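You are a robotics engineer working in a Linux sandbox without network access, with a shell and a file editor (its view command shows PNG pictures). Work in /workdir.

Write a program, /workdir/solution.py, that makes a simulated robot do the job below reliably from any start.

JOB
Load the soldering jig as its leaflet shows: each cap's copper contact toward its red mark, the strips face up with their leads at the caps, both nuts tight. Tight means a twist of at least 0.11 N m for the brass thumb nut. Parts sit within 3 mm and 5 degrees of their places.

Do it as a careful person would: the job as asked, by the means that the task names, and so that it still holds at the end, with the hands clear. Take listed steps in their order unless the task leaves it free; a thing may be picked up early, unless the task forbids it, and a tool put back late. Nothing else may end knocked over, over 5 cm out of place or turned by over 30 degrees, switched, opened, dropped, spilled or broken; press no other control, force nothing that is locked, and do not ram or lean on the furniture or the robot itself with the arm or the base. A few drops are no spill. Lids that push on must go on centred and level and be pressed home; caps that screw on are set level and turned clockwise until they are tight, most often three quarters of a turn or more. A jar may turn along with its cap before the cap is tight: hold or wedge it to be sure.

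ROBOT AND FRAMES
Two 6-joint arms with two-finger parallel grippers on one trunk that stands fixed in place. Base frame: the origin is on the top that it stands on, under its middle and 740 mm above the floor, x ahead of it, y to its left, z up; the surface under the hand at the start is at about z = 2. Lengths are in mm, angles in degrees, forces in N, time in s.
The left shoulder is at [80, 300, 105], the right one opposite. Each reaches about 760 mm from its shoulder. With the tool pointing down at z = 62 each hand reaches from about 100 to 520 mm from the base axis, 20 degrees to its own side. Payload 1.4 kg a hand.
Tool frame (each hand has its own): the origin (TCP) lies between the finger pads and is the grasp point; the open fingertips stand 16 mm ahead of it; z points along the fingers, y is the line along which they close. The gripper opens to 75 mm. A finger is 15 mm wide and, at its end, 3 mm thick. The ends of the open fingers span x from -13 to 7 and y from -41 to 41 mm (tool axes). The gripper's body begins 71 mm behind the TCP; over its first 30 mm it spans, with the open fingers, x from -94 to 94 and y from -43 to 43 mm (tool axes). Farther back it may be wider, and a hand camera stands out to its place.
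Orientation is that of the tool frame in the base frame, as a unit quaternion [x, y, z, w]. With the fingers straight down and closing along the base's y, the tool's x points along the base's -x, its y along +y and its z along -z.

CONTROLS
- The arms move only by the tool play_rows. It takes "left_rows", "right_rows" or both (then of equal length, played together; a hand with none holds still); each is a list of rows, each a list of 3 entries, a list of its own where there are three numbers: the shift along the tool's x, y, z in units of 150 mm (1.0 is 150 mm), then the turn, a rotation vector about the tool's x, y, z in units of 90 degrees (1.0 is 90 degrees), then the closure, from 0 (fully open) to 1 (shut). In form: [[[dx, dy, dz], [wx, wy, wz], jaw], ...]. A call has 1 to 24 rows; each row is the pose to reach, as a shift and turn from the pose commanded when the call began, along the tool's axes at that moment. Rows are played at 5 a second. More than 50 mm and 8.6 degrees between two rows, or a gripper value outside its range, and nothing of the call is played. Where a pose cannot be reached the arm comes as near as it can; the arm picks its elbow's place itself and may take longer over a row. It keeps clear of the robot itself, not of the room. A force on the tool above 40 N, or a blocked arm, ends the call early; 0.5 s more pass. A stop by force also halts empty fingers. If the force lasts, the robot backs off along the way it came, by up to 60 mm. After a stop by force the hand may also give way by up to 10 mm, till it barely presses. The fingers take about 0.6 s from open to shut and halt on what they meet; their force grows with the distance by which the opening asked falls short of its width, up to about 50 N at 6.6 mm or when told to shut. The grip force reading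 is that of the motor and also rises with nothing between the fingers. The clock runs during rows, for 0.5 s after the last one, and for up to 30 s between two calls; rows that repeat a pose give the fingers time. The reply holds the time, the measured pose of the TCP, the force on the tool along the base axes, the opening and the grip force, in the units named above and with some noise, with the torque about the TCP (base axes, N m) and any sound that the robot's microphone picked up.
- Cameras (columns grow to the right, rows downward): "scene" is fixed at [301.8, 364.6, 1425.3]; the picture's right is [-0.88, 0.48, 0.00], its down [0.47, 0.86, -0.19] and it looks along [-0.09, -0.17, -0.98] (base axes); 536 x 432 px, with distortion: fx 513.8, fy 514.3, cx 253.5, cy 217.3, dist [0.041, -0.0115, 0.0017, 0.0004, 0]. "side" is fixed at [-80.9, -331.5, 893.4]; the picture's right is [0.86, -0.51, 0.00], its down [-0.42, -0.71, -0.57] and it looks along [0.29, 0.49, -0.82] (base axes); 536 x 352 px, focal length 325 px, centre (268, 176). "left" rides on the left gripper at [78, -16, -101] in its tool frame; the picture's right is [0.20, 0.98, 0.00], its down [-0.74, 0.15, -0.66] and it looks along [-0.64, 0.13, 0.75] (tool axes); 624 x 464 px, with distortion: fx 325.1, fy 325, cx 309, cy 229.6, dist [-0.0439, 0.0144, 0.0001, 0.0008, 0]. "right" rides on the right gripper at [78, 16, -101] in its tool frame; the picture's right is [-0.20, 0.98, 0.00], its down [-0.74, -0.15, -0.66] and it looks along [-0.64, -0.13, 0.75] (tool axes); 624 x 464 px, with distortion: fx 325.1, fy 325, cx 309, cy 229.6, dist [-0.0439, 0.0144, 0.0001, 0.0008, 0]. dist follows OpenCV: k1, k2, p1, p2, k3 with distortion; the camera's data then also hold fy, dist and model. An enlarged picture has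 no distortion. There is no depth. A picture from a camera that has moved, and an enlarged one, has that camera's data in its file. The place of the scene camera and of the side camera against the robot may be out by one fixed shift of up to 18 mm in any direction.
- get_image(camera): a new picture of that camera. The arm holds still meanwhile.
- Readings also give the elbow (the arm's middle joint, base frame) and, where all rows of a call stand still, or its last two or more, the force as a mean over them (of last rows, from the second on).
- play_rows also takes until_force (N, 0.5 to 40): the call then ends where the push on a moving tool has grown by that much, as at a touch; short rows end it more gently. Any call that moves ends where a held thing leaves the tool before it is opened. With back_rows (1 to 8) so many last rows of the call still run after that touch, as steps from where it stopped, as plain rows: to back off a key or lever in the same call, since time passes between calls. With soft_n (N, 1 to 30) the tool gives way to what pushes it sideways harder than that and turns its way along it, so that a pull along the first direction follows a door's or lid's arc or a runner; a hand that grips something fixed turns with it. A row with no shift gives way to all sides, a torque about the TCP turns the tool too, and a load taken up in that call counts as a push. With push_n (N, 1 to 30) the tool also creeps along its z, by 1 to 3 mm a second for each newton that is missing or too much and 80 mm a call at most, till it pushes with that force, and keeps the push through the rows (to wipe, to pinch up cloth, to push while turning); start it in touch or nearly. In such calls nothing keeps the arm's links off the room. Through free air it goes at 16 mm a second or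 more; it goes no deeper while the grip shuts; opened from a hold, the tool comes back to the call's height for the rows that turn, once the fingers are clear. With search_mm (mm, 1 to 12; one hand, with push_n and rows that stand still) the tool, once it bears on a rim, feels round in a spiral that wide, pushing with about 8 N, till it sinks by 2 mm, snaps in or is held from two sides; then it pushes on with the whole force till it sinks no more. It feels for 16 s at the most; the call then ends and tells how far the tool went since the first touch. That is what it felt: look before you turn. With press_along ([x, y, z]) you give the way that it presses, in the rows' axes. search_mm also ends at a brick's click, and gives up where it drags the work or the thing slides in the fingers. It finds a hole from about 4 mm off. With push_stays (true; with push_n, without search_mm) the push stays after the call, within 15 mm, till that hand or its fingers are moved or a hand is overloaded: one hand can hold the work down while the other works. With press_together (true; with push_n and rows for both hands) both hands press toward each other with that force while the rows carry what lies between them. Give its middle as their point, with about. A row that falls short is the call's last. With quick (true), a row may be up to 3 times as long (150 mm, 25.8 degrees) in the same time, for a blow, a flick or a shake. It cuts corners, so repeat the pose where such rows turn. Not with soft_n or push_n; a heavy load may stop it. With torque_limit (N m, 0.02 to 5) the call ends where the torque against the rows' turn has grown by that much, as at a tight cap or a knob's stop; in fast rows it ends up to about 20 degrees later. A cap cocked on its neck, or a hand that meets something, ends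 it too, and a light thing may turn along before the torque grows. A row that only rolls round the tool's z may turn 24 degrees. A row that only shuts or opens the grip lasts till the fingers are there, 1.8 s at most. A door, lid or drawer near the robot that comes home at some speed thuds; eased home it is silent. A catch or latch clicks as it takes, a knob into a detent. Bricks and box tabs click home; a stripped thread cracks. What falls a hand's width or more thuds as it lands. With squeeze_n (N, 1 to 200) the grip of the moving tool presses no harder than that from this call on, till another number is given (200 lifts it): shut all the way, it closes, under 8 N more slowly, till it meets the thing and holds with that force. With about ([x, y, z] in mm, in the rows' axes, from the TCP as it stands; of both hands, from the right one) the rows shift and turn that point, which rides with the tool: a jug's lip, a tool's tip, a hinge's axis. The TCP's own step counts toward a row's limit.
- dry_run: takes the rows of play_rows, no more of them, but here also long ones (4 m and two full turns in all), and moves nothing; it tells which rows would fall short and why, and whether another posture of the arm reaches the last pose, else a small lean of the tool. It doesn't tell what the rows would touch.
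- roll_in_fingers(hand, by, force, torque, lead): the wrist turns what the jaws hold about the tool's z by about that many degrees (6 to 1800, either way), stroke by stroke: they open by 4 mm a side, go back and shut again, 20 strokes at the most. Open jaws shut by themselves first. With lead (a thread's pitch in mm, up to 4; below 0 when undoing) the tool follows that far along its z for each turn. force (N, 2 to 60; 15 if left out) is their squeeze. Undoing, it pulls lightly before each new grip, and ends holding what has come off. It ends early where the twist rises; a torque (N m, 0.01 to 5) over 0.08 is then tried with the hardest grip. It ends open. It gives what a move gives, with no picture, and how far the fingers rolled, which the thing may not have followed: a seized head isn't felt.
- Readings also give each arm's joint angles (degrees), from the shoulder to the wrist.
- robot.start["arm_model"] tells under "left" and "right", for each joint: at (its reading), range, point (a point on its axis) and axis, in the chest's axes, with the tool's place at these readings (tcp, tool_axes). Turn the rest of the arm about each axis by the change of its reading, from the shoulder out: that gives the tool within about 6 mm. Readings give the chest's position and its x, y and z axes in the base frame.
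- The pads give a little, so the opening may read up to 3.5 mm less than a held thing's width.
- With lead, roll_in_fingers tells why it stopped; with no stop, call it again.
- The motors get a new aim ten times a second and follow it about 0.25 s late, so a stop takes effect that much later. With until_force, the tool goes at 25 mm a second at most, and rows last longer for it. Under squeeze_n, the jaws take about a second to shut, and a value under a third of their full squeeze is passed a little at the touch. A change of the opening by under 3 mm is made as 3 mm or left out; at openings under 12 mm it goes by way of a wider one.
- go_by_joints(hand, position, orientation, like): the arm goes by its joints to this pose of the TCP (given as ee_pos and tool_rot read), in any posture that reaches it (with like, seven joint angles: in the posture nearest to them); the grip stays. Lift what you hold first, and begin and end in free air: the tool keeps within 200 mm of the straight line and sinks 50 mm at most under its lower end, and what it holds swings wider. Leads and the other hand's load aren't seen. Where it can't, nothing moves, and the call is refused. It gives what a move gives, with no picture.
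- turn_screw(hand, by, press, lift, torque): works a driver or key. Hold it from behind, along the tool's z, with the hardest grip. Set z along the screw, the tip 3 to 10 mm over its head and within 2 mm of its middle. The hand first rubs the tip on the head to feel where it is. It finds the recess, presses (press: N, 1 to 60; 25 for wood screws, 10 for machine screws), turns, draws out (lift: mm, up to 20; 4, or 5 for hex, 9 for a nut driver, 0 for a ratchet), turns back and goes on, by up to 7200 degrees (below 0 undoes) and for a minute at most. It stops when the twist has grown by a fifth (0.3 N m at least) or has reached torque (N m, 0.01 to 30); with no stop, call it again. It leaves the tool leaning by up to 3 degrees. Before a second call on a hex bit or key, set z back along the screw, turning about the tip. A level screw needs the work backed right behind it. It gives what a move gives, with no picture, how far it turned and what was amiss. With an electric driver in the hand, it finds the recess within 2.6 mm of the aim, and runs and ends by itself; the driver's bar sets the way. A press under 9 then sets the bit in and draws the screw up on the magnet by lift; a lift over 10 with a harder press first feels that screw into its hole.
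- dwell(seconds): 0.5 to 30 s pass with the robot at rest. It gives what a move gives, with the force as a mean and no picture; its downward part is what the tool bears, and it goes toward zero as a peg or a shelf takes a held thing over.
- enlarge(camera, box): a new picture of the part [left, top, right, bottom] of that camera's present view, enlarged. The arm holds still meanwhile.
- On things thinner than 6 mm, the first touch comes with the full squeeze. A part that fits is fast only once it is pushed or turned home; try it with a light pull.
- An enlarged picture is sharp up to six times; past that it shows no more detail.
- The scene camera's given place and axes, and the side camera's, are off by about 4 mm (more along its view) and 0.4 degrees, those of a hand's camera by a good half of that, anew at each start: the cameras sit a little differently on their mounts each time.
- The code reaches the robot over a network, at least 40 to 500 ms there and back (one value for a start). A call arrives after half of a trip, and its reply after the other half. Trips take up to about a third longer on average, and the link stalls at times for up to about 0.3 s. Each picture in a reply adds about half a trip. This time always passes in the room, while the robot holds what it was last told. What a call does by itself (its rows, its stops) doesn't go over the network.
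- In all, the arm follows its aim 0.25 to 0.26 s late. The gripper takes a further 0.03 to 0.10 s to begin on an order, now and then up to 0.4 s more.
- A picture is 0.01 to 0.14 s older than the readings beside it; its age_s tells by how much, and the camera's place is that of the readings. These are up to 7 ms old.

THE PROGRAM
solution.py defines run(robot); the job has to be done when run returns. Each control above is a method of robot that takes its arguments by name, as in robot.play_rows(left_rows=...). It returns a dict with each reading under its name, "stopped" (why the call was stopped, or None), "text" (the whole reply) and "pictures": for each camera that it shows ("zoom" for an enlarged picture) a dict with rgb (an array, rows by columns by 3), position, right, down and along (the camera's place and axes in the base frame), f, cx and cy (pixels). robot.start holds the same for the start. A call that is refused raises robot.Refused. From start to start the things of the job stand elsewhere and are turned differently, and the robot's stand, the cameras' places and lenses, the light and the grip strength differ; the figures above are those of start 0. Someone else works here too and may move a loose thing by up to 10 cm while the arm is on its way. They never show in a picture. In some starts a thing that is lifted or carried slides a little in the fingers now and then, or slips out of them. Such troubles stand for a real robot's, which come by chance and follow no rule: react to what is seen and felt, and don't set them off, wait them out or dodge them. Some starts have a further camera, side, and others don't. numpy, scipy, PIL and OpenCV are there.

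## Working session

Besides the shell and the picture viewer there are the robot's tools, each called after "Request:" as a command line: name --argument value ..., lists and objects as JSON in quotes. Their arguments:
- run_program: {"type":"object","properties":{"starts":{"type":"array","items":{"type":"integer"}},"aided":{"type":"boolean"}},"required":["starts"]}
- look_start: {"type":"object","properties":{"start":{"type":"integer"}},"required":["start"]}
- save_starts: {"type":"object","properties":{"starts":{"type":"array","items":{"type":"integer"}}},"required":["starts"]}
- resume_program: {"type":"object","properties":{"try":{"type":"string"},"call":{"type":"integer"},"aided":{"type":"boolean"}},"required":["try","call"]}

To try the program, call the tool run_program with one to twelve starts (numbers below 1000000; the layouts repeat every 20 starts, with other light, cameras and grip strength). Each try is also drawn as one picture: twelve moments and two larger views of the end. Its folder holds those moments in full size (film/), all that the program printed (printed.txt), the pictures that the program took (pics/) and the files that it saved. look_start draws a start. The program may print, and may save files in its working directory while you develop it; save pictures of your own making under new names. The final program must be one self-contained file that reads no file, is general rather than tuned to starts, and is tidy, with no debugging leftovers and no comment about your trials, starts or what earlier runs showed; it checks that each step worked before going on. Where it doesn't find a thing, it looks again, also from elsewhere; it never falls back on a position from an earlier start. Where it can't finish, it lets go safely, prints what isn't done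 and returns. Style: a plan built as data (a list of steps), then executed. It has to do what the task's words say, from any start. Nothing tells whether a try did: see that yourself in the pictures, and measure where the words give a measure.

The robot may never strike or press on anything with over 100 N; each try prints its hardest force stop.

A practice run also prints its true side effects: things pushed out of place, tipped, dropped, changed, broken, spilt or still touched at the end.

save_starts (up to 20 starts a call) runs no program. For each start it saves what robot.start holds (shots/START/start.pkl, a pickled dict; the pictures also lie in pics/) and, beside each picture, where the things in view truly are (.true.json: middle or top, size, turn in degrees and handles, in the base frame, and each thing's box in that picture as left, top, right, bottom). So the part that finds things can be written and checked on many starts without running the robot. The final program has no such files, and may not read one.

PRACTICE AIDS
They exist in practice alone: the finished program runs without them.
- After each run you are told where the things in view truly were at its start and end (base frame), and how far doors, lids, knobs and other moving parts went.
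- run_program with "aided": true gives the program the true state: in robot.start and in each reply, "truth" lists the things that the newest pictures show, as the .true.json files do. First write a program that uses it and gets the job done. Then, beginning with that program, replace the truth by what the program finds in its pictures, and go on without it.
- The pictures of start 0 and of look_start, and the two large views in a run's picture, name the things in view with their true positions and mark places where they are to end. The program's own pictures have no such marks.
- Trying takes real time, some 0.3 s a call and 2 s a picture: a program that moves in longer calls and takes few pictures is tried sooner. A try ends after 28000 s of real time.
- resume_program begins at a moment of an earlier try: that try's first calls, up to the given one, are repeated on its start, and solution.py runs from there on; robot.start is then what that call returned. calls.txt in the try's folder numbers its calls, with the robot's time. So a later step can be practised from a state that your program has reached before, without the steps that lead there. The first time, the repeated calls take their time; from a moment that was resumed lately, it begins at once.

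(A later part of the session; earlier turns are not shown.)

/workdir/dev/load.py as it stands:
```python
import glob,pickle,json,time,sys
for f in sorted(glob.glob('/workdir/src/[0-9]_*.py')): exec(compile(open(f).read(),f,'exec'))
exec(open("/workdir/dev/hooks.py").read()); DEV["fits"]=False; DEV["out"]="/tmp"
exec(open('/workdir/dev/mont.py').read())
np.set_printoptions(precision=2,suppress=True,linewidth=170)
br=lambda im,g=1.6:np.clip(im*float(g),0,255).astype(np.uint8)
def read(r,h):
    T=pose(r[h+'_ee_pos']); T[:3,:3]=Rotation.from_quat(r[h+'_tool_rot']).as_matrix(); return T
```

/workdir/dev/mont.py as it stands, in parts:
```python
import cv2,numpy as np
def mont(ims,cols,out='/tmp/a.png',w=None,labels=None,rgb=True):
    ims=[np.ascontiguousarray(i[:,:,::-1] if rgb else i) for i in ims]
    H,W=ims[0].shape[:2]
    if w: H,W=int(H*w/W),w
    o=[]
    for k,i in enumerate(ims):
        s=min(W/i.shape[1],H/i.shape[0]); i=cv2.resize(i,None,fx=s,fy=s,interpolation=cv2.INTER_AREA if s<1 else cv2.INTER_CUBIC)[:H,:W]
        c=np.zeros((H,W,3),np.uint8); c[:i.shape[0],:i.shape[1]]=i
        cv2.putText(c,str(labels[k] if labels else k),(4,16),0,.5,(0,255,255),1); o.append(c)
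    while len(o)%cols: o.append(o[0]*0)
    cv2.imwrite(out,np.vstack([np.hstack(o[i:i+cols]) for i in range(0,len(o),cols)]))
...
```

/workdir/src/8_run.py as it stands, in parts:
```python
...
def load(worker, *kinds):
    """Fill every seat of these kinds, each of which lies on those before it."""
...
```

Request:
run_program --starts '[41,42,45,47,48,50,57,40,43,44,46,49]' --aided false

```text
start 41: the program ran to its end; ended at 957 s after 604 calls; force stops 0; side effects: none; picture: runs/036_start41/film.png
truly, at the start (base frame, mm): blue switch cap middle [248.0, 337.0, 8.0], turned -152.0 degrees; short led strip middle [309.0, -264.0, 27.0], turned 180.0 degrees; blue switch cap middle [262.0, 408.0, 8.0], turned 165.0 degrees; short led strip middle [309.0, -295.0, 27.0], turned 180.0 degrees; blue switch cap middle [325.0, 324.0, 8.0], turned 164.0 degrees; short led strip middle [309.0, -326.0, 27.0], turned 180.0 degrees; blue switch cap middle [394.0, 413.0, 8.0], turned 33.0 degrees; short led strip middle [309.0, -357.0, 27.0], turned 180.0 degrees; blue switch cap middle [429.0, 287.0, 8.0], turned -92.0 degrees; short led strip middle [309.0, -388.0, 27.0], turned 180.0 degrees; keeper plate middle [365.0, 205.0, 13.0], turned 0.0 degrees; pressure bar middle [374.0, -186.0, 9.0], turned 0.0 degrees; brass thumb nut middle [451.0, -259.0, 9.0], turned -111.0 degrees; brass thumb nut middle [535.0, -280.0, 9.0], turned -147.0 degrees; scrap tray middle [315.0, -570.0, 16.0], turned -87.0 degrees; carton of jig spares middle [580.0, 580.0, 50.0], turned -87.0 degrees
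truly, at the end (base frame, mm): blue switch cap middle [255.0, -62.0, 20.0], turned 180.0 degrees; short led strip middle [309.0, -264.0, 27.0], turned 180.0 degrees; blue switch cap middle [255.0, 94.0, 20.0], turned -179.0 degrees; short led strip middle [309.0, -295.0, 27.0], turned 180.0 degrees; blue switch cap middle [255.0, -114.0, 20.0], turned 180.0 degrees; short led strip middle [309.0, -326.0, 27.0], turned 180.0 degrees; blue switch cap middle [255.0, -10.0, 20.0], turned 180.0 degrees; short led strip middle [309.0, -357.0, 27.0], turned 180.0 degrees; blue switch cap middle [255.0, 42.0, 20.0], turned -179.0 degrees; short led strip middle [309.0, -388.0, 27.0], turned 180.0 degrees; keeper plate middle [155.0, 24.0, 4.0], turned -92.0 degrees; pressure bar middle [374.0, -186.0, 9.0], turned 0.0 degrees; brass thumb nut middle [451.0, -259.0, 9.0], turned -111.0 degrees; brass thumb nut middle [535.0, -280.0, 9.0], turned -147.0 degrees; scrap tray middle [315.0, -570.0, 16.0], turned -87.0 degrees
Done: find the parts and calibrate
Done: set the caps in their pockets
Trying again: the left arm stopped: stopped in row 16 (left hand): the held thing left the tool; the commanded pose is now the measured one
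Trying again: the cap is not in the fingers as it was taken
Trying again: the cap is not where it was
Trying again: the cap is not where it was
Stopped: a keeper plate was not found. Not done: lay the keeper plate on its pins; lay the strips in their slots; see that the caps still face their marks; lay the pressure bar on its studs; put the nuts on the studs; run the left nut down close to the bar; run the right nut down onto the bar; run the left nut down and tighten it; tighten the right nut; try the left nut again; draw the hands back and check the loaded jig

start 42: the program ran to its end; ended at 2175 s after 1092 calls; force stops 0; side effects: none; picture: runs/036_start42/film.png
truly, at the start (base frame, mm): blue switch cap middle [198.0, 478.0, 8.0], turned -90.0 degrees; short led strip middle [309.0, -64.0, 27.0], turned 180.0 degrees; blue switch cap middle [193.0, 611.0, 8.0], turned -39.0 degrees; short led strip middle [309.0, -95.0, 27.0], turned 180.0 degrees; blue switch cap middle [393.0, 508.0, 8.0], turned -172.0 degrees; short led strip middle [309.0, -126.0, 27.0], turned 180.0 degrees; blue switch cap middle [271.0, 588.0, 8.0], turned 13.0 degrees; short led strip middle [309.0, -157.0, 27.0], turned 180.0 degrees; blue switch cap middle [561.0, 498.0, 8.0], turned -151.0 degrees; short led strip middle [309.0, -188.0, 27.0], turned 180.0 degrees; keeper plate middle [384.0, 418.0, 13.0], turned 0.0 degrees; pressure bar middle [291.0, -233.0, 9.0], turned -1.0 degrees; brass thumb nut middle [470.0, -136.0, 9.0], turned 91.0 degrees; brass thumb nut middle [553.0, -162.0, 9.0], turned -32.0 degrees; scrap tray middle [315.0, -370.0, 16.0], turned -87.0 degrees; lens bezel middle [325.0, -530.0, 142.0], turned -90.0 degrees
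truly, at the end (base frame, mm): blue switch cap middle [255.0, 190.0, 20.0], turned 180.0 degrees; short led strip middle [347.0, 294.0, 28.0], turned 180.0 degrees; blue switch cap middle [255.0, 242.0, 20.0], turned 180.0 degrees; short led strip middle [346.0, 242.0, 28.0], turned -180.0 degrees; blue switch cap middle [255.0, 86.0, 20.0], turned 177.0 degrees; short led strip middle [346.0, 190.0, 28.0], turned -180.0 degrees; blue switch cap middle [255.0, 138.0, 20.0], turned 179.0 degrees; short led strip middle [347.0, 86.0, 28.0], turned 180.0 degrees; blue switch cap middle [255.0, 294.0, 20.0], turned 180.0 degrees; short led strip middle [346.0, 138.0, 28.0], turned -180.0 degrees; keeper plate middle [248.0, 190.0, 28.0], turned -90.0 degrees; pressure bar middle [310.0, 190.0, 34.0], turned 90.0 degrees; brass thumb nut middle [309.0, 325.0, 47.0], turned -163.0 degrees; brass thumb nut middle [309.0, 55.0, 47.0], turned -119.0 degrees; lens bezel middle [325.0, -530.0, 142.0], turned -90.0 degrees; flashlight middle [325.0, -530.0, 71.0], turned -90.0 degrees
Done: find the parts and calibrate
Done: set the caps in their pockets
Done: lay the keeper plate on its pins
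Done: lay the strips in their slots
Done: see that the caps still face their marks
Done: lay the pressure bar on its studs
Done: put the nuts on the studs
Done: run the left nut down close to the bar
Done: run the right nut down onto the bar
Done: run the left nut down and tighten it
Done: tighten the right nut
Done: try the left nut again
Done: draw the hands back and check the loaded jig

start 45: the program ran to its end; ended at 1736 s after 920 calls; force stops 0; side effects: none; picture: runs/036_start45/film.png
truly, at the start (base frame, mm): blue switch cap middle [236.0, 286.0, 8.0], turned 116.0 degrees; short led strip middle [310.0, -264.0, 27.0], turned 180.0 degrees; blue switch cap middle [192.0, 379.0, 8.0], turned -113.0 degrees; short led strip middle [310.0, -295.0, 27.0], turned 180.0 degrees; blue switch cap middle [363.0, 301.0, 8.0], turned 178.0 degrees; short led strip middle [310.0, -326.0, 27.0], turned 180.0 degrees; blue switch cap middle [277.0, 392.0, 8.0], turned 67.0 degrees; short led strip middle [310.0, -357.0, 27.0], turned 180.0 degrees; blue switch cap middle [449.0, 329.0, 8.0], turned -77.0 degrees; short led strip middle [310.0, -388.0, 27.0], turned 180.0 degrees; keeper plate middle [365.0, 205.0, 13.0], turned 0.0 degrees; pressure bar middle [346.0, -202.0, 9.0], turned 8.0 degrees; brass thumb nut middle [498.0, -279.0, 9.0], turned 81.0 degrees; brass thumb nut middle [599.0, -342.0, 9.0], turned 120.0 degrees; scrap tray middle [315.0, -570.0, 16.0], turned -87.0 degrees; carton of jig spares middle [580.0, 580.0, 50.0], turned -87.0 degrees
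truly, at the end (base frame, mm): blue switch cap middle [255.0, 42.0, 20.0], turned 180.0 degrees; short led strip middle [346.0, 94.0, 28.0], turned -180.0 degrees; blue switch cap middle [255.0, -10.0, 20.0], turned -180.0 degrees; short led strip middle [347.0, -62.0, 28.0], turned -180.0 degrees; blue switch cap middle [255.0, -114.0, 20.0], turned -180.0 degrees; short led strip middle [346.0, -10.0, 28.0], turned -180.0 degrees; blue switch cap middle [255.0, 94.0, 20.0], turned 180.0 degrees; short led strip middle [347.0, 42.0, 28.0], turned -180.0 degrees; blue switch cap middle [255.0, -62.0, 20.0], turned -179.0 degrees; short led strip middle [347.0, -114.0, 28.0], turned 180.0 degrees; keeper plate middle [248.0, -9.0, 28.0], turned -90.0 degrees; pressure bar middle [310.0, -10.0, 34.0], turned 90.0 degrees; brass thumb nut middle [309.0, 125.0, 47.0], turned 44.0 degrees; brass thumb nut middle [309.0, -145.0, 47.0], turned 129.0 degrees; scrap tray middle [315.0, -570.0, 16.0], turned -87.0 degrees; reflector middle [325.0, -730.0, 144.0], turned -90.0 degrees
Done: find the parts and calibrate
Done: set the caps in their pockets
Done: lay the keeper plate on its pins
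Done: lay the strips in their slots
Done: see that the caps still face their marks
Done: lay the pressure bar on its studs
Done: put the nuts on the studs
Done: run the left nut down close to the bar
Done: run the right nut down onto the bar
Done: run the left nut down and tighten it
Done: tighten the right nut
Done: try the left nut again
Done: draw the hands back and check the loaded jig

start 47: the program ran to its end; ended at 2379 s after 1277 calls; force stops 0; side effects: none; picture: runs/036_start47/film.png
truly, at the start (base frame, mm): blue switch cap middle [251.0, 300.0, 8.0], turned -176.0 degrees; short led strip middle [309.0, -264.0, 27.0], turned 180.0 degrees; blue switch cap middle [202.0, 372.0, 8.0], turned -77.0 degrees; short led strip middle [309.0, -295.0, 27.0], turned 180.0 degrees; blue switch cap middle [317.0, 316.0, 8.0], turned 180.0 degrees; short led strip middle [309.0, -326.0, 27.0], turned 180.0 degrees; blue switch cap middle [324.0, 400.0, 8.0], turned -89.0 degrees; short led strip middle [309.0, -357.0, 27.0], turned 180.0 degrees; blue switch cap middle [396.0, 316.0, 8.0], turned -40.0 degrees; short led strip middle [309.0, -388.0, 27.0], turned 180.0 degrees; keeper plate middle [359.0, 202.0, 13.0], turned 1.0 degrees; pressure bar middle [361.0, -186.0, 9.0], turned -2.0 degrees; brass thumb nut middle [560.0, -246.0, 9.0], turned 58.0 degrees; brass thumb nut middle [576.0, -361.0, 9.0], turned -82.0 degrees; scrap tray middle [315.0, -570.0, 16.0], turned -87.0 degrees; carton of jig spares middle [580.0, 580.0, 50.0], turned -87.0 degrees
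truly, at the end (base frame, mm): blue switch cap middle [255.0, -10.0, 20.0], turned 180.0 degrees; short led strip middle [347.0, 42.0, 28.0], turned -180.0 degrees; blue switch cap middle [255.0, 94.0, 20.0], turned 179.0 degrees; short led strip middle [347.0, -114.0, 28.0], turned -180.0 degrees; blue switch cap middle [255.0, -62.0, 20.0], turned -180.0 degrees; short led strip middle [346.0, 94.0, 28.0], turned 180.0 degrees; blue switch cap middle [255.0, 42.0, 20.0], turned 179.0 degrees; short led strip middle [346.0, -62.0, 28.0], turned -180.0 degrees; blue switch cap middle [255.0, -114.0, 20.0], turned -179.0 degrees; short led strip middle [347.0, -10.0, 28.0], turned -180.0 degrees; keeper plate middle [248.0, -11.0, 28.0], turned -90.0 degrees; pressure bar middle [310.0, -10.0, 34.0], turned 90.0 degrees; brass thumb nut middle [309.0, -145.0, 47.0], turned 16.0 degrees; brass thumb nut middle [309.0, 125.0, 47.0], turned 3.0 degrees; scrap tray middle [315.0, -570.0, 16.0], turned -87.0 degrees; lens bezel middle [325.0, -730.0, 142.0], turned -90.0 degrees
Done: find the parts and calibrate
Done: set the caps in their pockets
Trying again: the keeper plate is not where it was
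Done: lay the keeper plate on its pins
Done: lay the strips in their slots
Done: see that the caps still face their marks
Trying again: the right arm stopped: stopped in row 4 (right hand): the held thing left the tool; the commanded pose is now the measured one
Done: lay the pressure bar on its studs
Trying again: the right arm stopped: stopped in row 4 (right hand): the held thing left the tool; the commanded pose is now the measured one
Trying again: the left arm stopped: stopped in row 6 (left hand): the held thing left the tool; the commanded pose is now the measured one
Trying again: the left arm has no clear way
Done: put the nuts on the studs
Done: run the left nut down close to the bar
Done: run the right nut down onto the bar
Done: run the left nut down and tighten it
Done: tighten the right nut
Done: try the left nut again
Done: draw the hands back and check the loaded jig

start 48: the program ran to its end; ended at 1712 s after 926 calls; force stops 0; side effects: none; picture: runs/036_start48/film.png
truly, at the start (base frame, mm): blue switch cap middle [190.0, 440.0, 8.0], turned -150.0 degrees; short led strip middle [259.0, -114.0, 27.0], turned 180.0 degrees; blue switch cap middle [236.0, 514.0, 8.0], turned 150.0 degrees; short led strip middle [259.0, -145.0, 27.0], turned 180.0 degrees; blue switch cap middle [270.0, 438.0, 8.0], turned 170.0 degrees; short led strip middle [259.0, -176.0, 27.0], turned 180.0 degrees; blue switch cap middle [371.0, 442.0, 8.0], turned -75.0 degrees; short led strip middle [259.0, -207.0, 27.0], turned 180.0 degrees; blue switch cap middle [526.0, 436.0, 8.0], turned -106.0 degrees; short led strip middle [259.0, -238.0, 27.0], turned 180.0 degrees; keeper plate middle [310.0, 353.0, 13.0], turned -3.0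 degrees; pressure bar middle [315.0, -58.0, 9.0], turned 0.0 degrees; brass thumb nut middle [409.0, -123.0, 9.0], turned -120.0 degrees; brass thumb nut middle [591.0, -219.0, 9.0], turned 164.0 degrees; scrap tray middle [265.0, -420.0, 16.0], turned -87.0 degrees; jig leaflet middle [579.0, 128.0, 135.0], turned -89.0 degrees
truly, at the end (base frame, mm): blue switch cap middle [205.0, 88.0, 20.0], turned 179.0 degrees; short led strip middle [297.0, 244.0, 28.0], turned -180.0 degrees; blue switch cap middle [205.0, 140.0, 20.0], turned -180.0 degrees; short led strip middle [296.0, 192.0, 28.0], turned -180.0 degrees; blue switch cap middle [205.0, 192.0, 20.0], turned -180.0 degrees; short led strip middle [296.0, 140.0, 28.0], turned -180.0 degrees; blue switch cap middle [205.0, 36.0, 20.0], turned 180.0 degrees; short led strip middle [297.0, 36.0, 28.0], turned -180.0 degrees; blue switch cap middle [205.0, 244.0, 20.0], turned 179.0 degrees; short led strip middle [297.0, 88.0, 28.0], turned -180.0 degrees; keeper plate middle [198.0, 139.0, 28.0], turned -90.0 degrees; pressure bar middle [259.0, 140.0, 34.0], turned -90.0 degrees; brass thumb nut middle [259.0, 275.0, 47.0], turned -14.0 degrees; brass thumb nut middle [259.0, 5.0, 47.0], turned -26.0 degrees; reflector middle [275.0, -580.0, 144.0], turned -90.0 degrees; lens bezel middle [275.0, -580.0, 142.0], turned -90.0 degrees
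Done: find the parts and calibrate
Done: set the caps in their pockets
Done: lay the keeper plate on its pins
Done: lay the strips in their slots
Done: see that the caps still face their marks
Done: lay the pressure bar on its studs
Done: put the nuts on the studs
Done: run the left nut down close to the bar
Done: run the right nut down onto the bar
Done: run the left nut down and tighten it
Done: tighten the right nut
Done: try the left nut again
Done: draw the hands back and check the loaded jig

start 50: the program ran to its end; ended at 1979 s after 1092 calls; force stops 0; side effects: none; picture: runs/036_start50/film.png
truly, at the start (base frame, mm): blue switch cap middle [240.0, 390.0, 8.0], turned -150.0 degrees; short led strip middle [309.0, -164.0, 27.0], turned 180.0 degrees; blue switch cap middle [238.0, 503.0, 8.0], turned 99.0 degrees; short led strip middle [309.0, -195.0, 27.0], turned 180.0 degrees; blue switch cap middle [305.0, 385.0, 8.0], turned 179.0 degrees; short led strip middle [309.0, -226.0, 27.0], turned 180.0 degrees; blue switch cap middle [324.0, 451.0, 8.0], turned -124.0 degrees; short led strip middle [309.0, -257.0, 27.0], turned 180.0 degrees; blue switch cap middle [512.0, 395.0, 8.0], turned -62.0 degrees; short led strip middle [309.0, -288.0, 27.0], turned 180.0 degrees; keeper plate middle [371.0, 300.0, 13.0], turned 1.0 degrees; pressure bar middle [470.0, 59.0, 9.0], turned 88.0 degrees; brass thumb nut middle [456.0, -178.0, 9.0], turned -73.0 degrees; brass thumb nut middle [522.0, -197.0, 9.0], turned -69.0 degrees; scrap tray middle [315.0, -470.0, 16.0], turned -87.0 degrees; jig leaflet middle [634.0, 90.0, 135.0], turned -90.0 degrees
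truly, at the end (base frame, mm): blue switch cap middle [255.0, -14.0, 20.0], turned 180.0 degrees; short led strip middle [347.0, 194.0, 28.0], turned 180.0 degrees; blue switch cap middle [255.0, 194.0, 20.0], turned -180.0 degrees; short led strip middle [347.0, 38.0, 28.0], turned 180.0 degrees; blue switch cap middle [255.0, 38.0, 20.0], turned -179.0 degrees; short led strip middle [347.0, 142.0, 28.0], turned -180.0 degrees; blue switch cap middle [255.0, 90.0, 20.0], turned 180.0 degrees; short led strip middle [347.0, -14.0, 28.0], turned -180.0 degrees; blue switch cap middle [255.0, 142.0, 20.0], turned 180.0 degrees; short led strip middle [346.0, 90.0, 28.0], turned -180.0 degrees; keeper plate middle [248.0, 89.0, 28.0], turned -90.0 degrees; pressure bar middle [310.0, 90.0, 34.0], turned 90.0 degrees; brass thumb nut middle [309.0, 225.0, 47.0], turned 170.0 degrees; brass thumb nut middle [309.0, -45.0, 47.0], turned 61.0 degrees; scrap tray middle [315.0, -470.0, 16.0], turned -87.0 degrees; reflector middle [325.0, -630.0, 144.0], turned -90.0 degrees
Done: find the parts and calibrate
Done: set the caps in their pockets
Done: lay the keeper plate on its pins
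Done: lay the strips in their slots
Done: see that the caps still face their marks
Trying again: the fingers met something beside the pressure bar
Trying again: the fingers met something beside the pressure bar
Done: lay the pressure bar on its studs
Done: put the nuts on the studs
Done: run the left nut down close to the bar
Done: run the right nut down onto the bar
Done: run the left nut down and tighten it
Done: tighten the right nut
Done: try the left nut again
Done: draw the hands back and check the loaded jig

start 57: the program ran to its end; ended at 2080 s after 1002 calls; force stops 0; side effects: none; picture: runs/036_start57/film.png
truly, at the start (base frame, mm): blue switch cap middle [251.0, 391.0, 8.0], turned -156.0 degrees; short led strip middle [309.0, -164.0, 27.0], turned 180.0 degrees; blue switch cap middle [244.0, 461.0, 8.0], turned 140.0 degrees; short led strip middle [309.0, -195.0, 27.0], turned 180.0 degrees; blue switch cap middle [321.0, 412.0, 8.0], turned 174.0 degrees; short led strip middle [309.0, -226.0, 27.0], turned 180.0 degrees; blue switch cap middle [480.0, 436.0, 8.0], turned 75.0 degrees; short led strip middle [309.0, -257.0, 27.0], turned 180.0 degrees; blue switch cap middle [401.0, 382.0, 8.0], turned 123.0 degrees; short led strip middle [309.0, -288.0, 27.0], turned 180.0 degrees; keeper plate middle [286.0, 283.0, 13.0], turned 3.0 degrees; pressure bar middle [502.0, -45.0, 9.0], turned -89.0 degrees; brass thumb nut middle [378.0, -124.0, 9.0], turned 99.0 degrees; brass thumb nut middle [481.0, -234.0, 9.0], turned -79.0 degrees; scrap tray middle [315.0, -470.0, 16.0], turned -87.0 degrees; jig leaflet middle [626.0, 98.0, 135.0], turned -89.0 degrees
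truly, at the end (base frame, mm): blue switch cap middle [255.0, -14.0, 20.0], turned 180.0 degrees; short led strip middle [346.0, 142.0, 28.0], turned 180.0 degrees; blue switch cap middle [255.0, 38.0, 20.0], turned 179.0 degrees; short led strip middle [347.0, -14.0, 28.0], turned -180.0 degrees; blue switch cap middle [255.0, 90.0, 20.0], turned 180.0 degrees; short led strip middle [347.0, 194.0, 28.0], turned 180.0 degrees; blue switch cap middle [255.0, 194.0, 20.0], turned 180.0 degrees; short led strip middle [347.0, 38.0, 28.0], turned -180.0 degrees; blue switch cap middle [255.0, 142.0, 20.0], turned -180.0 degrees; short led strip middle [346.0, 90.0, 28.0], turned 180.0 degrees; keeper plate middle [248.0, 90.0, 28.0], turned -90.0 degrees; pressure bar middle [310.0, 90.0, 34.0], turned 90.0 degrees; brass thumb nut middle [309.0, 225.0, 47.0], turned 150.0 degrees; brass thumb nut middle [309.0, -45.0, 47.0], turned -16.0 degrees; scrap tray middle [315.0, -470.0, 16.0], turned -87.0 degrees; lens bezel middle [325.0, -630.0, 142.0], turned -90.0 degrees
Done: find the parts and calibrate
Trying again: the cap is not where it was
Done: set the caps in their pockets
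Done: lay the keeper plate on its pins
Done: lay the strips in their slots
Done: see that the caps still face their marks
Done: lay the pressure bar on its studs
Done: put the nuts on the studs
Done: run the left nut down close to the bar
Done: run the right nut down onto the bar
Done: run the left nut down and tighten it
Done: tighten the right nut
Done: try the left nut again
Done: draw the hands back and check the loaded jig

start 40: the program ran to its end; ended at 545 s after 315 calls; force stops 0; side effects: none; picture: runs/036_start40/film.png
truly, at the start (base frame, mm): blue switch cap middle [200.0, 445.0, 8.0], turned -156.0 degrees; short led strip middle [259.0, -114.0, 27.0], turned 180.0 degrees; blue switch cap middle [201.0, 519.0, 8.0], turned 29.0 degrees; short led strip middle [259.0, -145.0, 27.0], turned 180.0 degrees; blue switch cap middle [279.0, 451.0, 8.0], turned 150.0 degrees; short led strip middle [259.0, -176.0, 27.0], turned 180.0 degrees; blue switch cap middle [296.0, 547.0, 8.0], turned 127.0 degrees; short led strip middle [259.0, -207.0, 27.0], turned 180.0 degrees; blue switch cap middle [503.0, 451.0, 8.0], turned 47.0 degrees; short led strip middle [259.0, -238.0, 27.0], turned 180.0 degrees; keeper plate middle [350.0, 346.0, 13.0], turned -3.0 degrees; pressure bar middle [158.0, -35.0, 9.0], turned -88.0 degrees; brass thumb nut middle [367.0, -42.0, 9.0], turned -167.0 degrees; brass thumb nut middle [430.0, -183.0, 9.0], turned 161.0 degrees; scrap tray middle [265.0, -420.0, 16.0], turned -87.0 degrees; jig leaflet middle [546.0, 74.0, 135.0], turned -86.0 degrees
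truly, at the end (base frame, mm): blue switch cap middle [205.0, 88.0, 20.0], turned 180.0 degrees; short led strip middle [259.0, -114.0, 27.0], turned 180.0 degrees; blue switch cap middle [205.0, 36.0, 20.0], turned 180.0 degrees; short led strip middle [259.0, -145.0, 27.0], turned 180.0 degrees; blue switch cap middle [205.0, 140.0, 20.0], turned -180.0 degrees; short led strip middle [259.0, -176.0, 27.0], turned 180.0 degrees; blue switch cap middle [205.0, 192.0, 20.0], turned 180.0 degrees; short led strip middle [259.0, -207.0, 27.0], turned 180.0 degrees; blue switch cap middle [205.0, 244.0, 20.0], turned 180.0 degrees; short led strip middle [259.0, -238.0, 27.0], turned 180.0 degrees; keeper plate middle [350.0, 346.0, 13.0], turned -3.0 degrees; pressure bar middle [158.0, -35.0, 9.0], turned -88.0 degrees; brass thumb nut middle [367.0, -42.0, 9.0], turned -167.0 degrees; brass thumb nut middle [430.0, -183.0, 9.0], turned 161.0 degrees; reflector middle [275.0, -580.0, 144.0], turned -90.0 degrees; lens bezel middle [275.0, -580.0, 142.0], turned -90.0 degrees
Done: find the parts and calibrate
Stopped: a cap was not found. Not done: set the caps in their pockets; lay the keeper plate on its pins; lay the strips in their slots; see that the caps still face their marks; lay the pressure bar on its studs; put the nuts on the studs; run the left nut down close to the bar; run the right nut down onto the bar; run the left nut down and tighten it; tighten the right nut; try the left nut again; draw the hands back and check the loaded jig

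start 43: the program ran to its end; ended at 1289 s after 788 calls; force stops 0; side effects: none; picture: runs/036_start43/film.png
truly, at the start (base frame, mm): blue switch cap middle [240.0, 440.0, 8.0], turned -150.0 degrees; short led strip middle [309.0, -114.0, 27.0], turned 180.0 degrees; blue switch cap middle [278.0, 514.0, 8.0], turned 16.0 degrees; short led strip middle [309.0, -145.0, 27.0], turned 180.0 degrees; blue switch cap middle [322.0, 444.0, 8.0], turned 162.0 degrees; short led strip middle [309.0, -176.0, 27.0], turned 180.0 degrees; blue switch cap middle [503.0, 479.0, 8.0], turned -12.0 degrees; short led strip middle [309.0, -207.0, 27.0], turned 180.0 degrees; blue switch cap middle [422.0, 484.0, 8.0], turned 124.0 degrees; short led strip middle [309.0, -238.0, 27.0], turned 180.0 degrees; keeper plate middle [367.0, 345.0, 13.0], turned -7.0 degrees; pressure bar middle [363.0, -52.0, 9.0], turned 0.0 degrees; brass thumb nut middle [434.0, -156.0, 9.0], turned 177.0 degrees; brass thumb nut middle [545.0, -273.0, 9.0], turned -76.0 degrees; scrap tray middle [315.0, -420.0, 16.0], turned -87.0 degrees; lens bezel middle [325.0, -580.0, 142.0], turned -90.0 degrees
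truly, at the end (base frame, mm): blue switch cap middle [255.0, 88.0, 20.0], turned 180.0 degrees; short led strip middle [309.0, -114.0, 27.0], turned 180.0 degrees; blue switch cap middle [255.0, 36.0, 20.0], turned 180.0 degrees; short led strip middle [309.0, -145.0, 27.0], turned 180.0 degrees; blue switch cap middle [210.0, 109.0, 18.0], turned -165.0 degrees; short led strip middle [309.0, -176.0, 27.0], turned 180.0 degrees; blue switch cap middle [255.0, 192.0, 20.0], turned 180.0 degrees; short led strip middle [309.0, -207.0, 27.0], turned 180.0 degrees; blue switch cap middle [255.0, 140.0, 20.0], turned 180.0 degrees; short led strip middle [309.0, -238.0, 27.0], turned 180.0 degrees; keeper plate middle [367.0, 345.0, 13.0], turned -7.0 degrees; pressure bar middle [363.0, -52.0, 9.0], turned 0.0 degrees; brass thumb nut middle [434.0, -156.0, 9.0], turned 177.0 degrees; brass thumb nut middle [545.0, -273.0, 9.0], turned -76.0 degrees; lens bezel middle [325.0, -580.0, 142.0], turned -90.0 degrees; flashlight middle [325.0, -580.0, 71.0], turned -90.0 degrees
Done: find the parts and calibrate
Trying again: the left arm stopped: stopped in row 14 (left hand): the held thing left the tool; the commanded pose is now the measured one
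Trying again: the cap is not in the fingers as it was taken
Trying again: the cap did not go into its place
Trying again: the cap is not where it was
Trying again: the cap is not in the fingers as it was taken
Stopped: a cap was not found. Not done: set the caps in their pockets; lay the keeper plate on its pins; lay the strips in their slots; see that the caps still face their marks; lay the pressure bar on its studs; put the nuts on the studs; run the left nut down close to the bar; run the right nut down onto the bar; run the left nut down and tighten it; tighten the right nut; try the left nut again; draw the hands back and check the loaded jig

start 44: the program ran to its end; ended at 748 s after 376 calls; force stops 0; side effects: none; picture: runs/036_start44/film.png
truly, at the start (base frame, mm): blue switch cap middle [198.0, 437.0, 8.0], turned -154.0 degrees; short led strip middle [259.0, -114.0, 27.0], turned 180.0 degrees; blue switch cap middle [145.0, 517.0, 8.0], turned 65.0 degrees; short led strip middle [259.0, -145.0, 27.0], turned 180.0 degrees; blue switch cap middle [274.0, 424.0, 8.0], turned 169.0 degrees; short led strip middle [259.0, -176.0, 27.0], turned 180.0 degrees; blue switch cap middle [247.0, 519.0, 8.0], turned -129.0 degrees; short led strip middle [259.0, -207.0, 27.0], turned 180.0 degrees; blue switch cap middle [369.0, 440.0, 8.0], turned 121.0 degrees; short led strip middle [259.0, -238.0, 27.0], turned 180.0 degrees; keeper plate middle [315.0, 355.0, 13.0], turned 0.0 degrees; pressure bar middle [311.0, -39.0, 9.0], turned -1.0 degrees; brass thumb nut middle [382.0, -164.0, 9.0], turned 109.0 degrees; brass thumb nut middle [446.0, -117.0, 9.0], turned -19.0 degrees; scrap tray middle [265.0, -420.0, 16.0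], turned -87.0 degrees; jig leaflet middle [584.0, 140.0, 135.0], turned -90.0 degrees
truly, at the end (base frame, mm): blue switch cap middle [205.0, 192.0, 20.0], turned -180.0 degrees; short led strip middle [259.0, -114.0, 27.0], turned 180.0 degrees; blue switch cap middle [210.0, 328.0, 10.0], turned 129.0 degrees; short led strip middle [259.0, -145.0, 27.0], turned 180.0 degrees; blue switch cap middle [205.0, 140.0, 20.0], turned 180.0 degrees; short led strip middle [259.0, -176.0, 27.0], turned 180.0 degrees; blue switch cap middle [205.0, 36.0, 20.0], turned 180.0 degrees; short led strip middle [259.0, -207.0, 27.0], turned 180.0 degrees; blue switch cap middle [205.0, 88.0, 20.0], turned -180.0 degrees; short led strip middle [259.0, -238.0, 27.0], turned 180.0 degrees; keeper plate middle [274.0, 364.0, 13.0], turned 0.0 degrees; pressure bar middle [311.0, -39.0, 9.0], turned -1.0 degrees; brass thumb nut middle [382.0, -164.0, 9.0], turned 109.0 degrees; brass thumb nut middle [446.0, -117.0, 9.0], turned -19.0 degrees; flashlight middle [275.0, -580.0, 71.0], turned -90.0 degrees; scrap tray middle [265.0, -420.0, 16.0], turned -87.0 degrees
Done: find the parts and calibrate
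Trying again: the left arm stopped: stopped in row 15 (left hand): the held thing left the tool; the commanded pose is now the measured one
Stopped: a cap was not found. Not done: set the caps in their pockets; lay the keeper plate on its pins; lay the strips in their slots; see that the caps still face their marks; lay the pressure bar on its studs; put the nuts on the studs; run the left nut down close to the bar; run the right nut down onto the bar; run the left nut down and tighten it; tighten the right nut; try the left nut again; draw the hands back and check the loaded jig

start 46: the program ran to its end; ended at 1828 s after 1023 calls; force stops 0; side effects: none; picture: runs/036_start46/film.png
truly, at the start (base frame, mm): blue switch cap middle [195.0, 521.0, 8.0], turned -130.0 degrees; short led strip middle [309.0, -64.0, 27.0], turned 180.0 degrees; blue switch cap middle [270.0, 558.0, 8.0], turned 145.0 degrees; short led strip middle [309.0, -95.0, 27.0], turned 180.0 degrees; blue switch cap middle [357.0, 487.0, 8.0], turned 169.0 degrees; short led strip middle [309.0, -126.0, 27.0], turned 180.0 degrees; blue switch cap middle [452.0, 609.0, 8.0], turned -10.0 degrees; short led strip middle [309.0, -157.0, 27.0], turned 180.0 degrees; blue switch cap middle [443.0, 489.0, 8.0], turned -13.0 degrees; short led strip middle [309.0, -188.0, 27.0], turned 180.0 degrees; keeper plate middle [365.0, 405.0, 13.0], turned 0.0 degrees; pressure bar middle [232.0, 7.0, 9.0], turned -4.0 degrees; brass thumb nut middle [437.0, -34.0, 9.0], turned -17.0 degrees; brass thumb nut middle [451.0, -180.0, 9.0], turned -50.0 degrees; scrap tray middle [315.0, -370.0, 16.0], turned -87.0 degrees; jig leaflet middle [634.0, 204.0, 135.0], turned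 -89.0 degrees
truly, at the end (base frame, mm): blue switch cap middle [255.0, 138.0, 20.0], turned 180.0 degrees; short led strip middle [346.0, 294.0, 28.0], turned 180.0 degrees; blue switch cap middle [255.0, 242.0, 20.0], turned 180.0 degrees; short led strip middle [346.0, 242.0, 28.0], turned 180.0 degrees; blue switch cap middle [255.0, 190.0, 20.0], turned -180.0 degrees; short led strip middle [346.0, 190.0, 28.0], turned 180.0 degrees; blue switch cap middle [255.0, 294.0, 20.0], turned 180.0 degrees; short led strip middle [346.0, 138.0, 28.0], turned -180.0 degrees; blue switch cap middle [255.0, 86.0, 20.0], turned 179.0 degrees; short led strip middle [347.0, 86.0, 28.0], turned 180.0 degrees; keeper plate middle [249.0, 190.0, 28.0], turned -90.0 degrees; pressure bar middle [310.0, 190.0, 34.0], turned 90.0 degrees; brass thumb nut middle [309.0, 325.0, 47.0], turned 31.0 degrees; brass thumb nut middle [309.0, 55.0, 47.0], turned 44.0 degrees; flashlight middle [325.0, -530.0, 71.0], turned -90.0 degrees; scrap tray middle [315.0, -370.0, 16.0], turned -87.0 degrees
Done: find the parts and calibrate
Trying again: the fingers met something beside the cap
Trying again: the fingers met something beside the cap
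Trying again: the fingers met something beside the cap
Done: set the caps in their pockets
Done: lay the keeper plate on its pins
Done: lay the strips in their slots
Done: see that the caps still face their marks
Done: lay the pressure bar on its studs
Trying again: the nut is not where it was
Done: put the nuts on the studs
Done: run the left nut down close to the bar
Done: run the right nut down onto the bar
Done: run the left nut down and tighten it
Done: tighten the right nut
Done: try the left nut again
Done: draw the hands back and check the loaded jig

start 49: the program ran to its end; ended at 1641 s after 902 calls; force stops 0; side effects: none; picture: runs/036_start49/film.png
truly, at the start (base frame, mm): blue switch cap middle [252.0, 458.0, 8.0], turned -154.0 degrees; short led strip middle [309.0, -114.0, 27.0], turned 180.0 degrees; blue switch cap middle [306.0, 535.0, 8.0], turned -119.0 degrees; short led strip middle [309.0, -145.0, 27.0], turned 180.0 degrees; blue switch cap middle [349.0, 467.0, 8.0], turned 172.0 degrees; short led strip middle [309.0, -176.0, 27.0], turned 180.0 degrees; blue switch cap middle [480.0, 519.0, 8.0], turned 94.0 degrees; short led strip middle [309.0, -207.0, 27.0], turned 180.0 degrees; blue switch cap middle [453.0, 439.0, 8.0], turned -71.0 degrees; short led strip middle [309.0, -238.0, 27.0], turned 180.0 degrees; keeper plate middle [366.0, 356.0, 13.0], turned 4.0 degrees; pressure bar middle [371.0, -40.0, 9.0], turned 6.0 degrees; brass thumb nut middle [436.0, -201.0, 9.0], turned -8.0 degrees; brass thumb nut middle [497.0, -239.0, 9.0], turned 16.0 degrees; scrap tray middle [315.0, -420.0, 16.0], turned -87.0 degrees; reflector middle [325.0, -580.0, 144.0], turned -90.0 degrees
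truly, at the end (base frame, mm): blue switch cap middle [255.0, 36.0, 20.0], turned 180.0 degrees; short led strip middle [347.0, 244.0, 28.0], turned 180.0 degrees; blue switch cap middle [255.0, 88.0, 20.0], turned 180.0 degrees; short led strip middle [347.0, 192.0, 28.0], turned -180.0 degrees; blue switch cap middle [255.0, 140.0, 20.0], turned 180.0 degrees; short led strip middle [346.0, 140.0, 28.0], turned -180.0 degrees; blue switch cap middle [255.0, 244.0, 20.0], turned 180.0 degrees; short led strip middle [347.0, 36.0, 28.0], turned 180.0 degrees; blue switch cap middle [255.0, 192.0, 20.0], turned 179.0 degrees; short led strip middle [347.0, 88.0, 28.0], turned -180.0 degrees; keeper plate middle [249.0, 140.0, 28.0], turned -90.0 degrees; pressure bar middle [310.0, 140.0, 34.0], turned -90.0 degrees; brass thumb nut middle [309.0, 275.0, 47.0], turned -77.0 degrees; brass thumb nut middle [309.0, 5.0, 47.0], turned 29.0 degrees; reflector middle [325.0, -580.0, 144.0], turned -90.0 degrees; lens bezel middle [325.0, -580.0, 142.0], turned -90.0 degrees
Done: find the parts and calibrate
Done: set the caps in their pockets
Done: lay the keeper plate on its pins
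Done: lay the strips in their slots
Done: see that the caps still face their marks
Done: lay the pressure bar on its studs
Done: put the nuts on the studs
Done: run the left nut down close to the bar
Done: run the right nut down onto the bar
Done: run the left nut down and tighten it
Done: tighten the right nut
Done: try the left nut again
Done: draw the hands back and check the loaded jig
```

View /workdir/runs/036_start41/film.png

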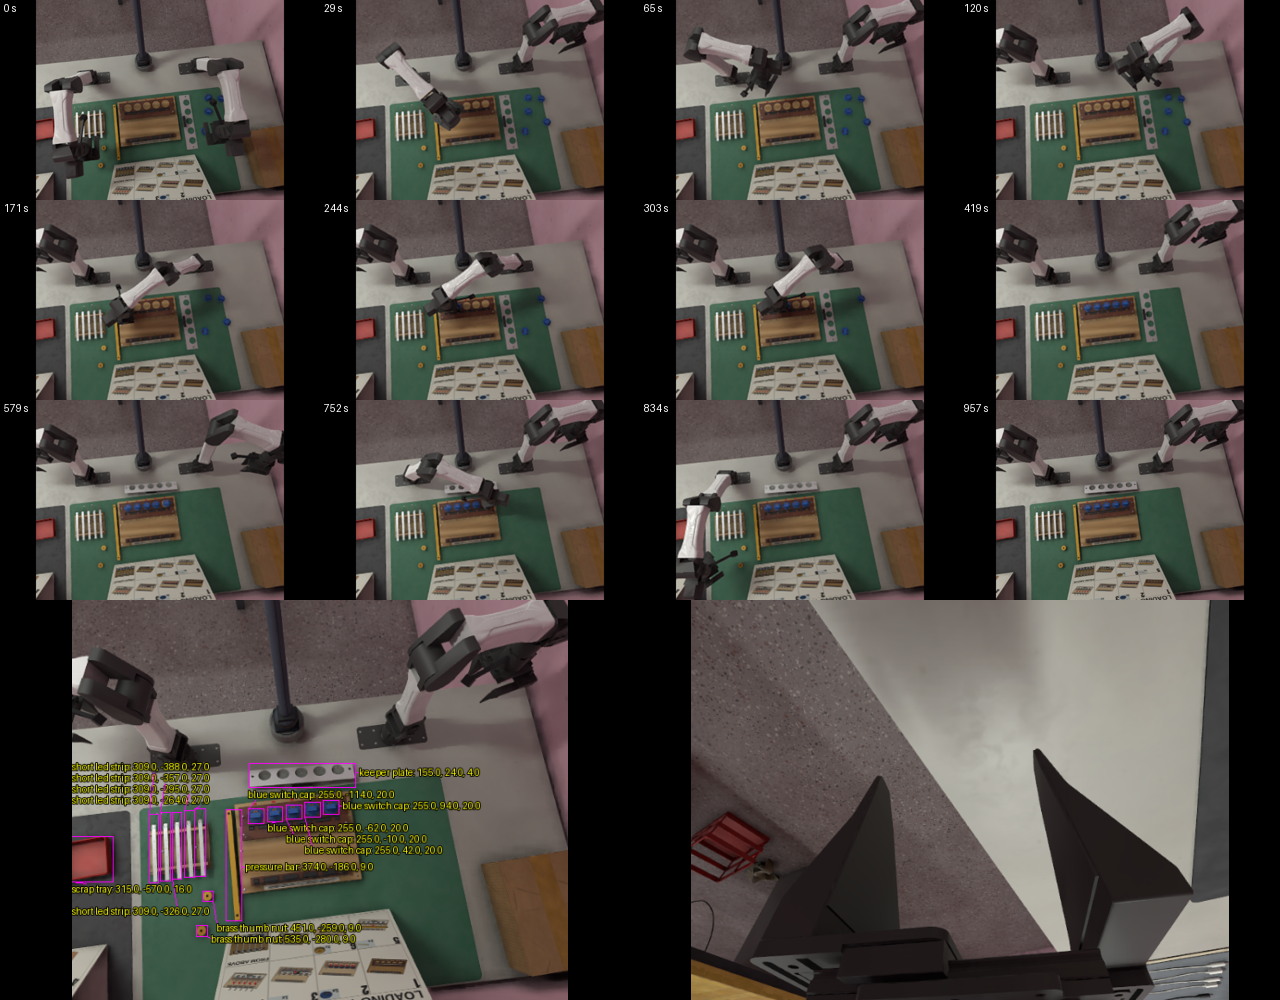

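```bash
cd /workdir; ls runs/036_start41 runs/036_start41/pics | head -30; ls runs/036_start41/pics | wc -l; head -20 runs/036_start41/calls.txt | cut -c1-200; cat dev/st.py; df -h /workdir | tail -1
```

```text
runs/036_start41:
calls.txt
film
film.png
pics
printed.txt
solution.py

runs/036_start41/pics:
000_left.json
000_left.png
000_right.json
000_right.png
000_scene.json
000_scene.png
000_side.json
000_side.png
004_left.json
004_left.png
005_zoom.json
005_zoom.png
009_right.json
009_right.png
010_zoom.json
010_zoom.png
011_scene.json
011_scene.png
012_zoom.json
012_zoom.png
013_zoom.json
594
1 0.8 s go_by_joints
2 5.5 s play_rows
3 5.7 s get_image
4 6.0 s enlarge
5 6.9 s go_by_joints
6 11.6 s play_rows
7 11.8 s get_image
8 12.1 s enlarge
9 12.3 s get_image
10 12.8 s enlarge
11 13.5 s enlarge
12 13.8 s enlarge
13 14.0 s enlarge
14 14.2 s enlarge
15 14.5 s enlarge
16 14.8 s enlarge
17 15.1 s enlarge
18 15.5 s enlarge
19 15.9 s enlarge
20 16.4 s enlarge
exec(open('dev/load.py').read())
def state(run,n=None):
    d=f'/workdir/runs/{run}'
    class R: pass
    r=R(); r.start=pickle.load(open(d+'/log.pkl','rb'))[0][2]
    f=sorted(glob.glob(d+'/state_*.pkl'))[-1] if n is None else d+'/state_%03d.pkl'%n
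    return load_state(open(f,'rb').read(),r)
def logof(run): return pickle.load(open(f'/workdir/runs/{run}'+'/log.pkl','rb'))
class F:
    """A saved fit."""
    def __init__(s,f):
        ps,s.args,s.pose,s.share=pickle.load(open(f,'rb')); s.f=f; s.name=f[:-4].split('/')[-1].split('_',3)[-1]; ex=s.args.pop('extra',[]); s.solids=globals()[s.name]+[Solid(**d) for d in ex] if ex else globals()[s.name]; s.pics=[]; s.n=int(f.split('/')[-1].split('_')[1])
        s.args['others']=[(globals()[n],T) for n,T in s.args['others']]
        for d in ps:
            p=Picture.__new__(Picture); p.__dict__.update(d); p.rgb=cv2.imdecode(d['rgb'],1); p.hidden=cv2.imdecode(d['hidden'],0)
            p.log=np.log(cv2.GaussianBlur(p.rgb.astype(np.float32),(0,0),.6)+12); s.pics.append(p)
    def refit(s,solids=None,pics=None,**k): return locate(pics or s.pics,solids or s.solids,**dict(s.args,**k))
    def show(s,T=None,solids=None,sc=1.5): return [overlay(p,lambda p,T:visible_edges(p,solids or s.solids,T,s.args['others']),Fit(s.pose if T is None else T),sc) for p in s.pics]
def fits(run,kind='',lo=0,hi=1e9): return [F(f) for f in sorted(glob.glob(f'/workdir/runs/{run}/fit_*{kind}.pkl'),key=lambda f:int(f.split('/')[-1].split('_')[2])) if lo<=int(f.split('/')[-1].split('_')[1])<=hi]
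/dev/vda        252G  9.8G   72G  13% /
```

```bash
cd /workdir && cat dev/load.py; cat > dev/pv.py <<'EOF'
"""pv.py RUN lo hi [cols] [w] [cam]: montage of a try's pictures -> /tmp/a.png"""
import sys,glob,cv2,numpy as np
run,lo,hi=sys.argv[1],int(sys.argv[2]),int(sys.argv[3]); cols=int(sys.argv[4]) if len(sys.argv)>4 else 5; w=int(sys.argv[5]) if len(sys.argv)>5 else 320
cam=sys.argv[6] if len(sys.argv)>6 else ''
fs=[f for f in sorted(glob.glob(f'/workdir/runs/{run}/pics/*{cam}.png'),key=lambda f:int(f.split('/')[-1].split('_')[0])) if lo<=int(f.split('/')[-1].split('_')[0])<=hi]
ims=[]
for f in fs:
    im=cv2.imread(f); im=np.clip(im*min(2,110/im.mean()),0,255).astype(np.uint8); im=cv2.resize(im,(w,int(w*.78)),interpolation=cv2.INTER_AREA); cv2.putText(im,f.split('/')[-1][:-4],(3,14),0,.5,(0,255,255),1); ims.append(im)
while len(ims)%cols: ims.append(ims[0]*0)
cv2.imwrite('/tmp/a.png',np.vstack([np.hstack(ims[i:i+cols]) for i in range(0,len(ims),cols)])); print(len(fs))
EOF
python3 - <<'EOF'
import glob,json
for r in ('036_start41','036_start40','036_start43','036_start44'):
    fs=sorted(glob.glob(f'/workdir/runs/{r}/pics/*.png'),key=lambda f:int(f.split('/')[-1].split('_')[0]))
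    print(r,len(fs),[f.split('/')[-1][:-4] for f in fs if 'scene' in f])
print(json.load(open(fs[-1][:-3]+'json')))
EOF
```

```text
import glob,pickle,json,time,sys
for f in sorted(glob.glob('/workdir/src/[0-9]_*.py')): exec(compile(open(f).read(),f,'exec'))
exec(open("/workdir/dev/hooks.py").read()); DEV["fits"]=False; DEV["out"]="/tmp"
exec(open('/workdir/dev/mont.py').read())
np.set_printoptions(precision=2,suppress=True,linewidth=170)
br=lambda im,g=1.6:np.clip(im*float(g),0,255).astype(np.uint8)
def read(r,h):
    T=pose(r[h+'_ee_pos']); T[:3,:3]=Rotation.from_quat(r[h+'_tool_rot']).as_matrix(); return T
036_start41 297 ['000_scene', '011_scene']
036_start40 137 ['000_scene', '011_scene']
036_start43 319 ['000_scene', '011_scene']
036_start44 177 ['000_scene', '011_scene']
{'position': [226.6, 126.6, 242.4], 'right': [0.9382, -0.3409, 0.0587], 'down': [-0.3228, -0.8016, 0.5032], 'along': [-0.1246, -0.4911, -0.8621], 'f': 325.1, 'cx': 309.0, 'cy': 229.6, 'fy': 325.0, 'dist': [-0.0439, 0.0144, 0.0001, 0.0008, 0], 'model': 'radial', 'age_s': 0.095}
```

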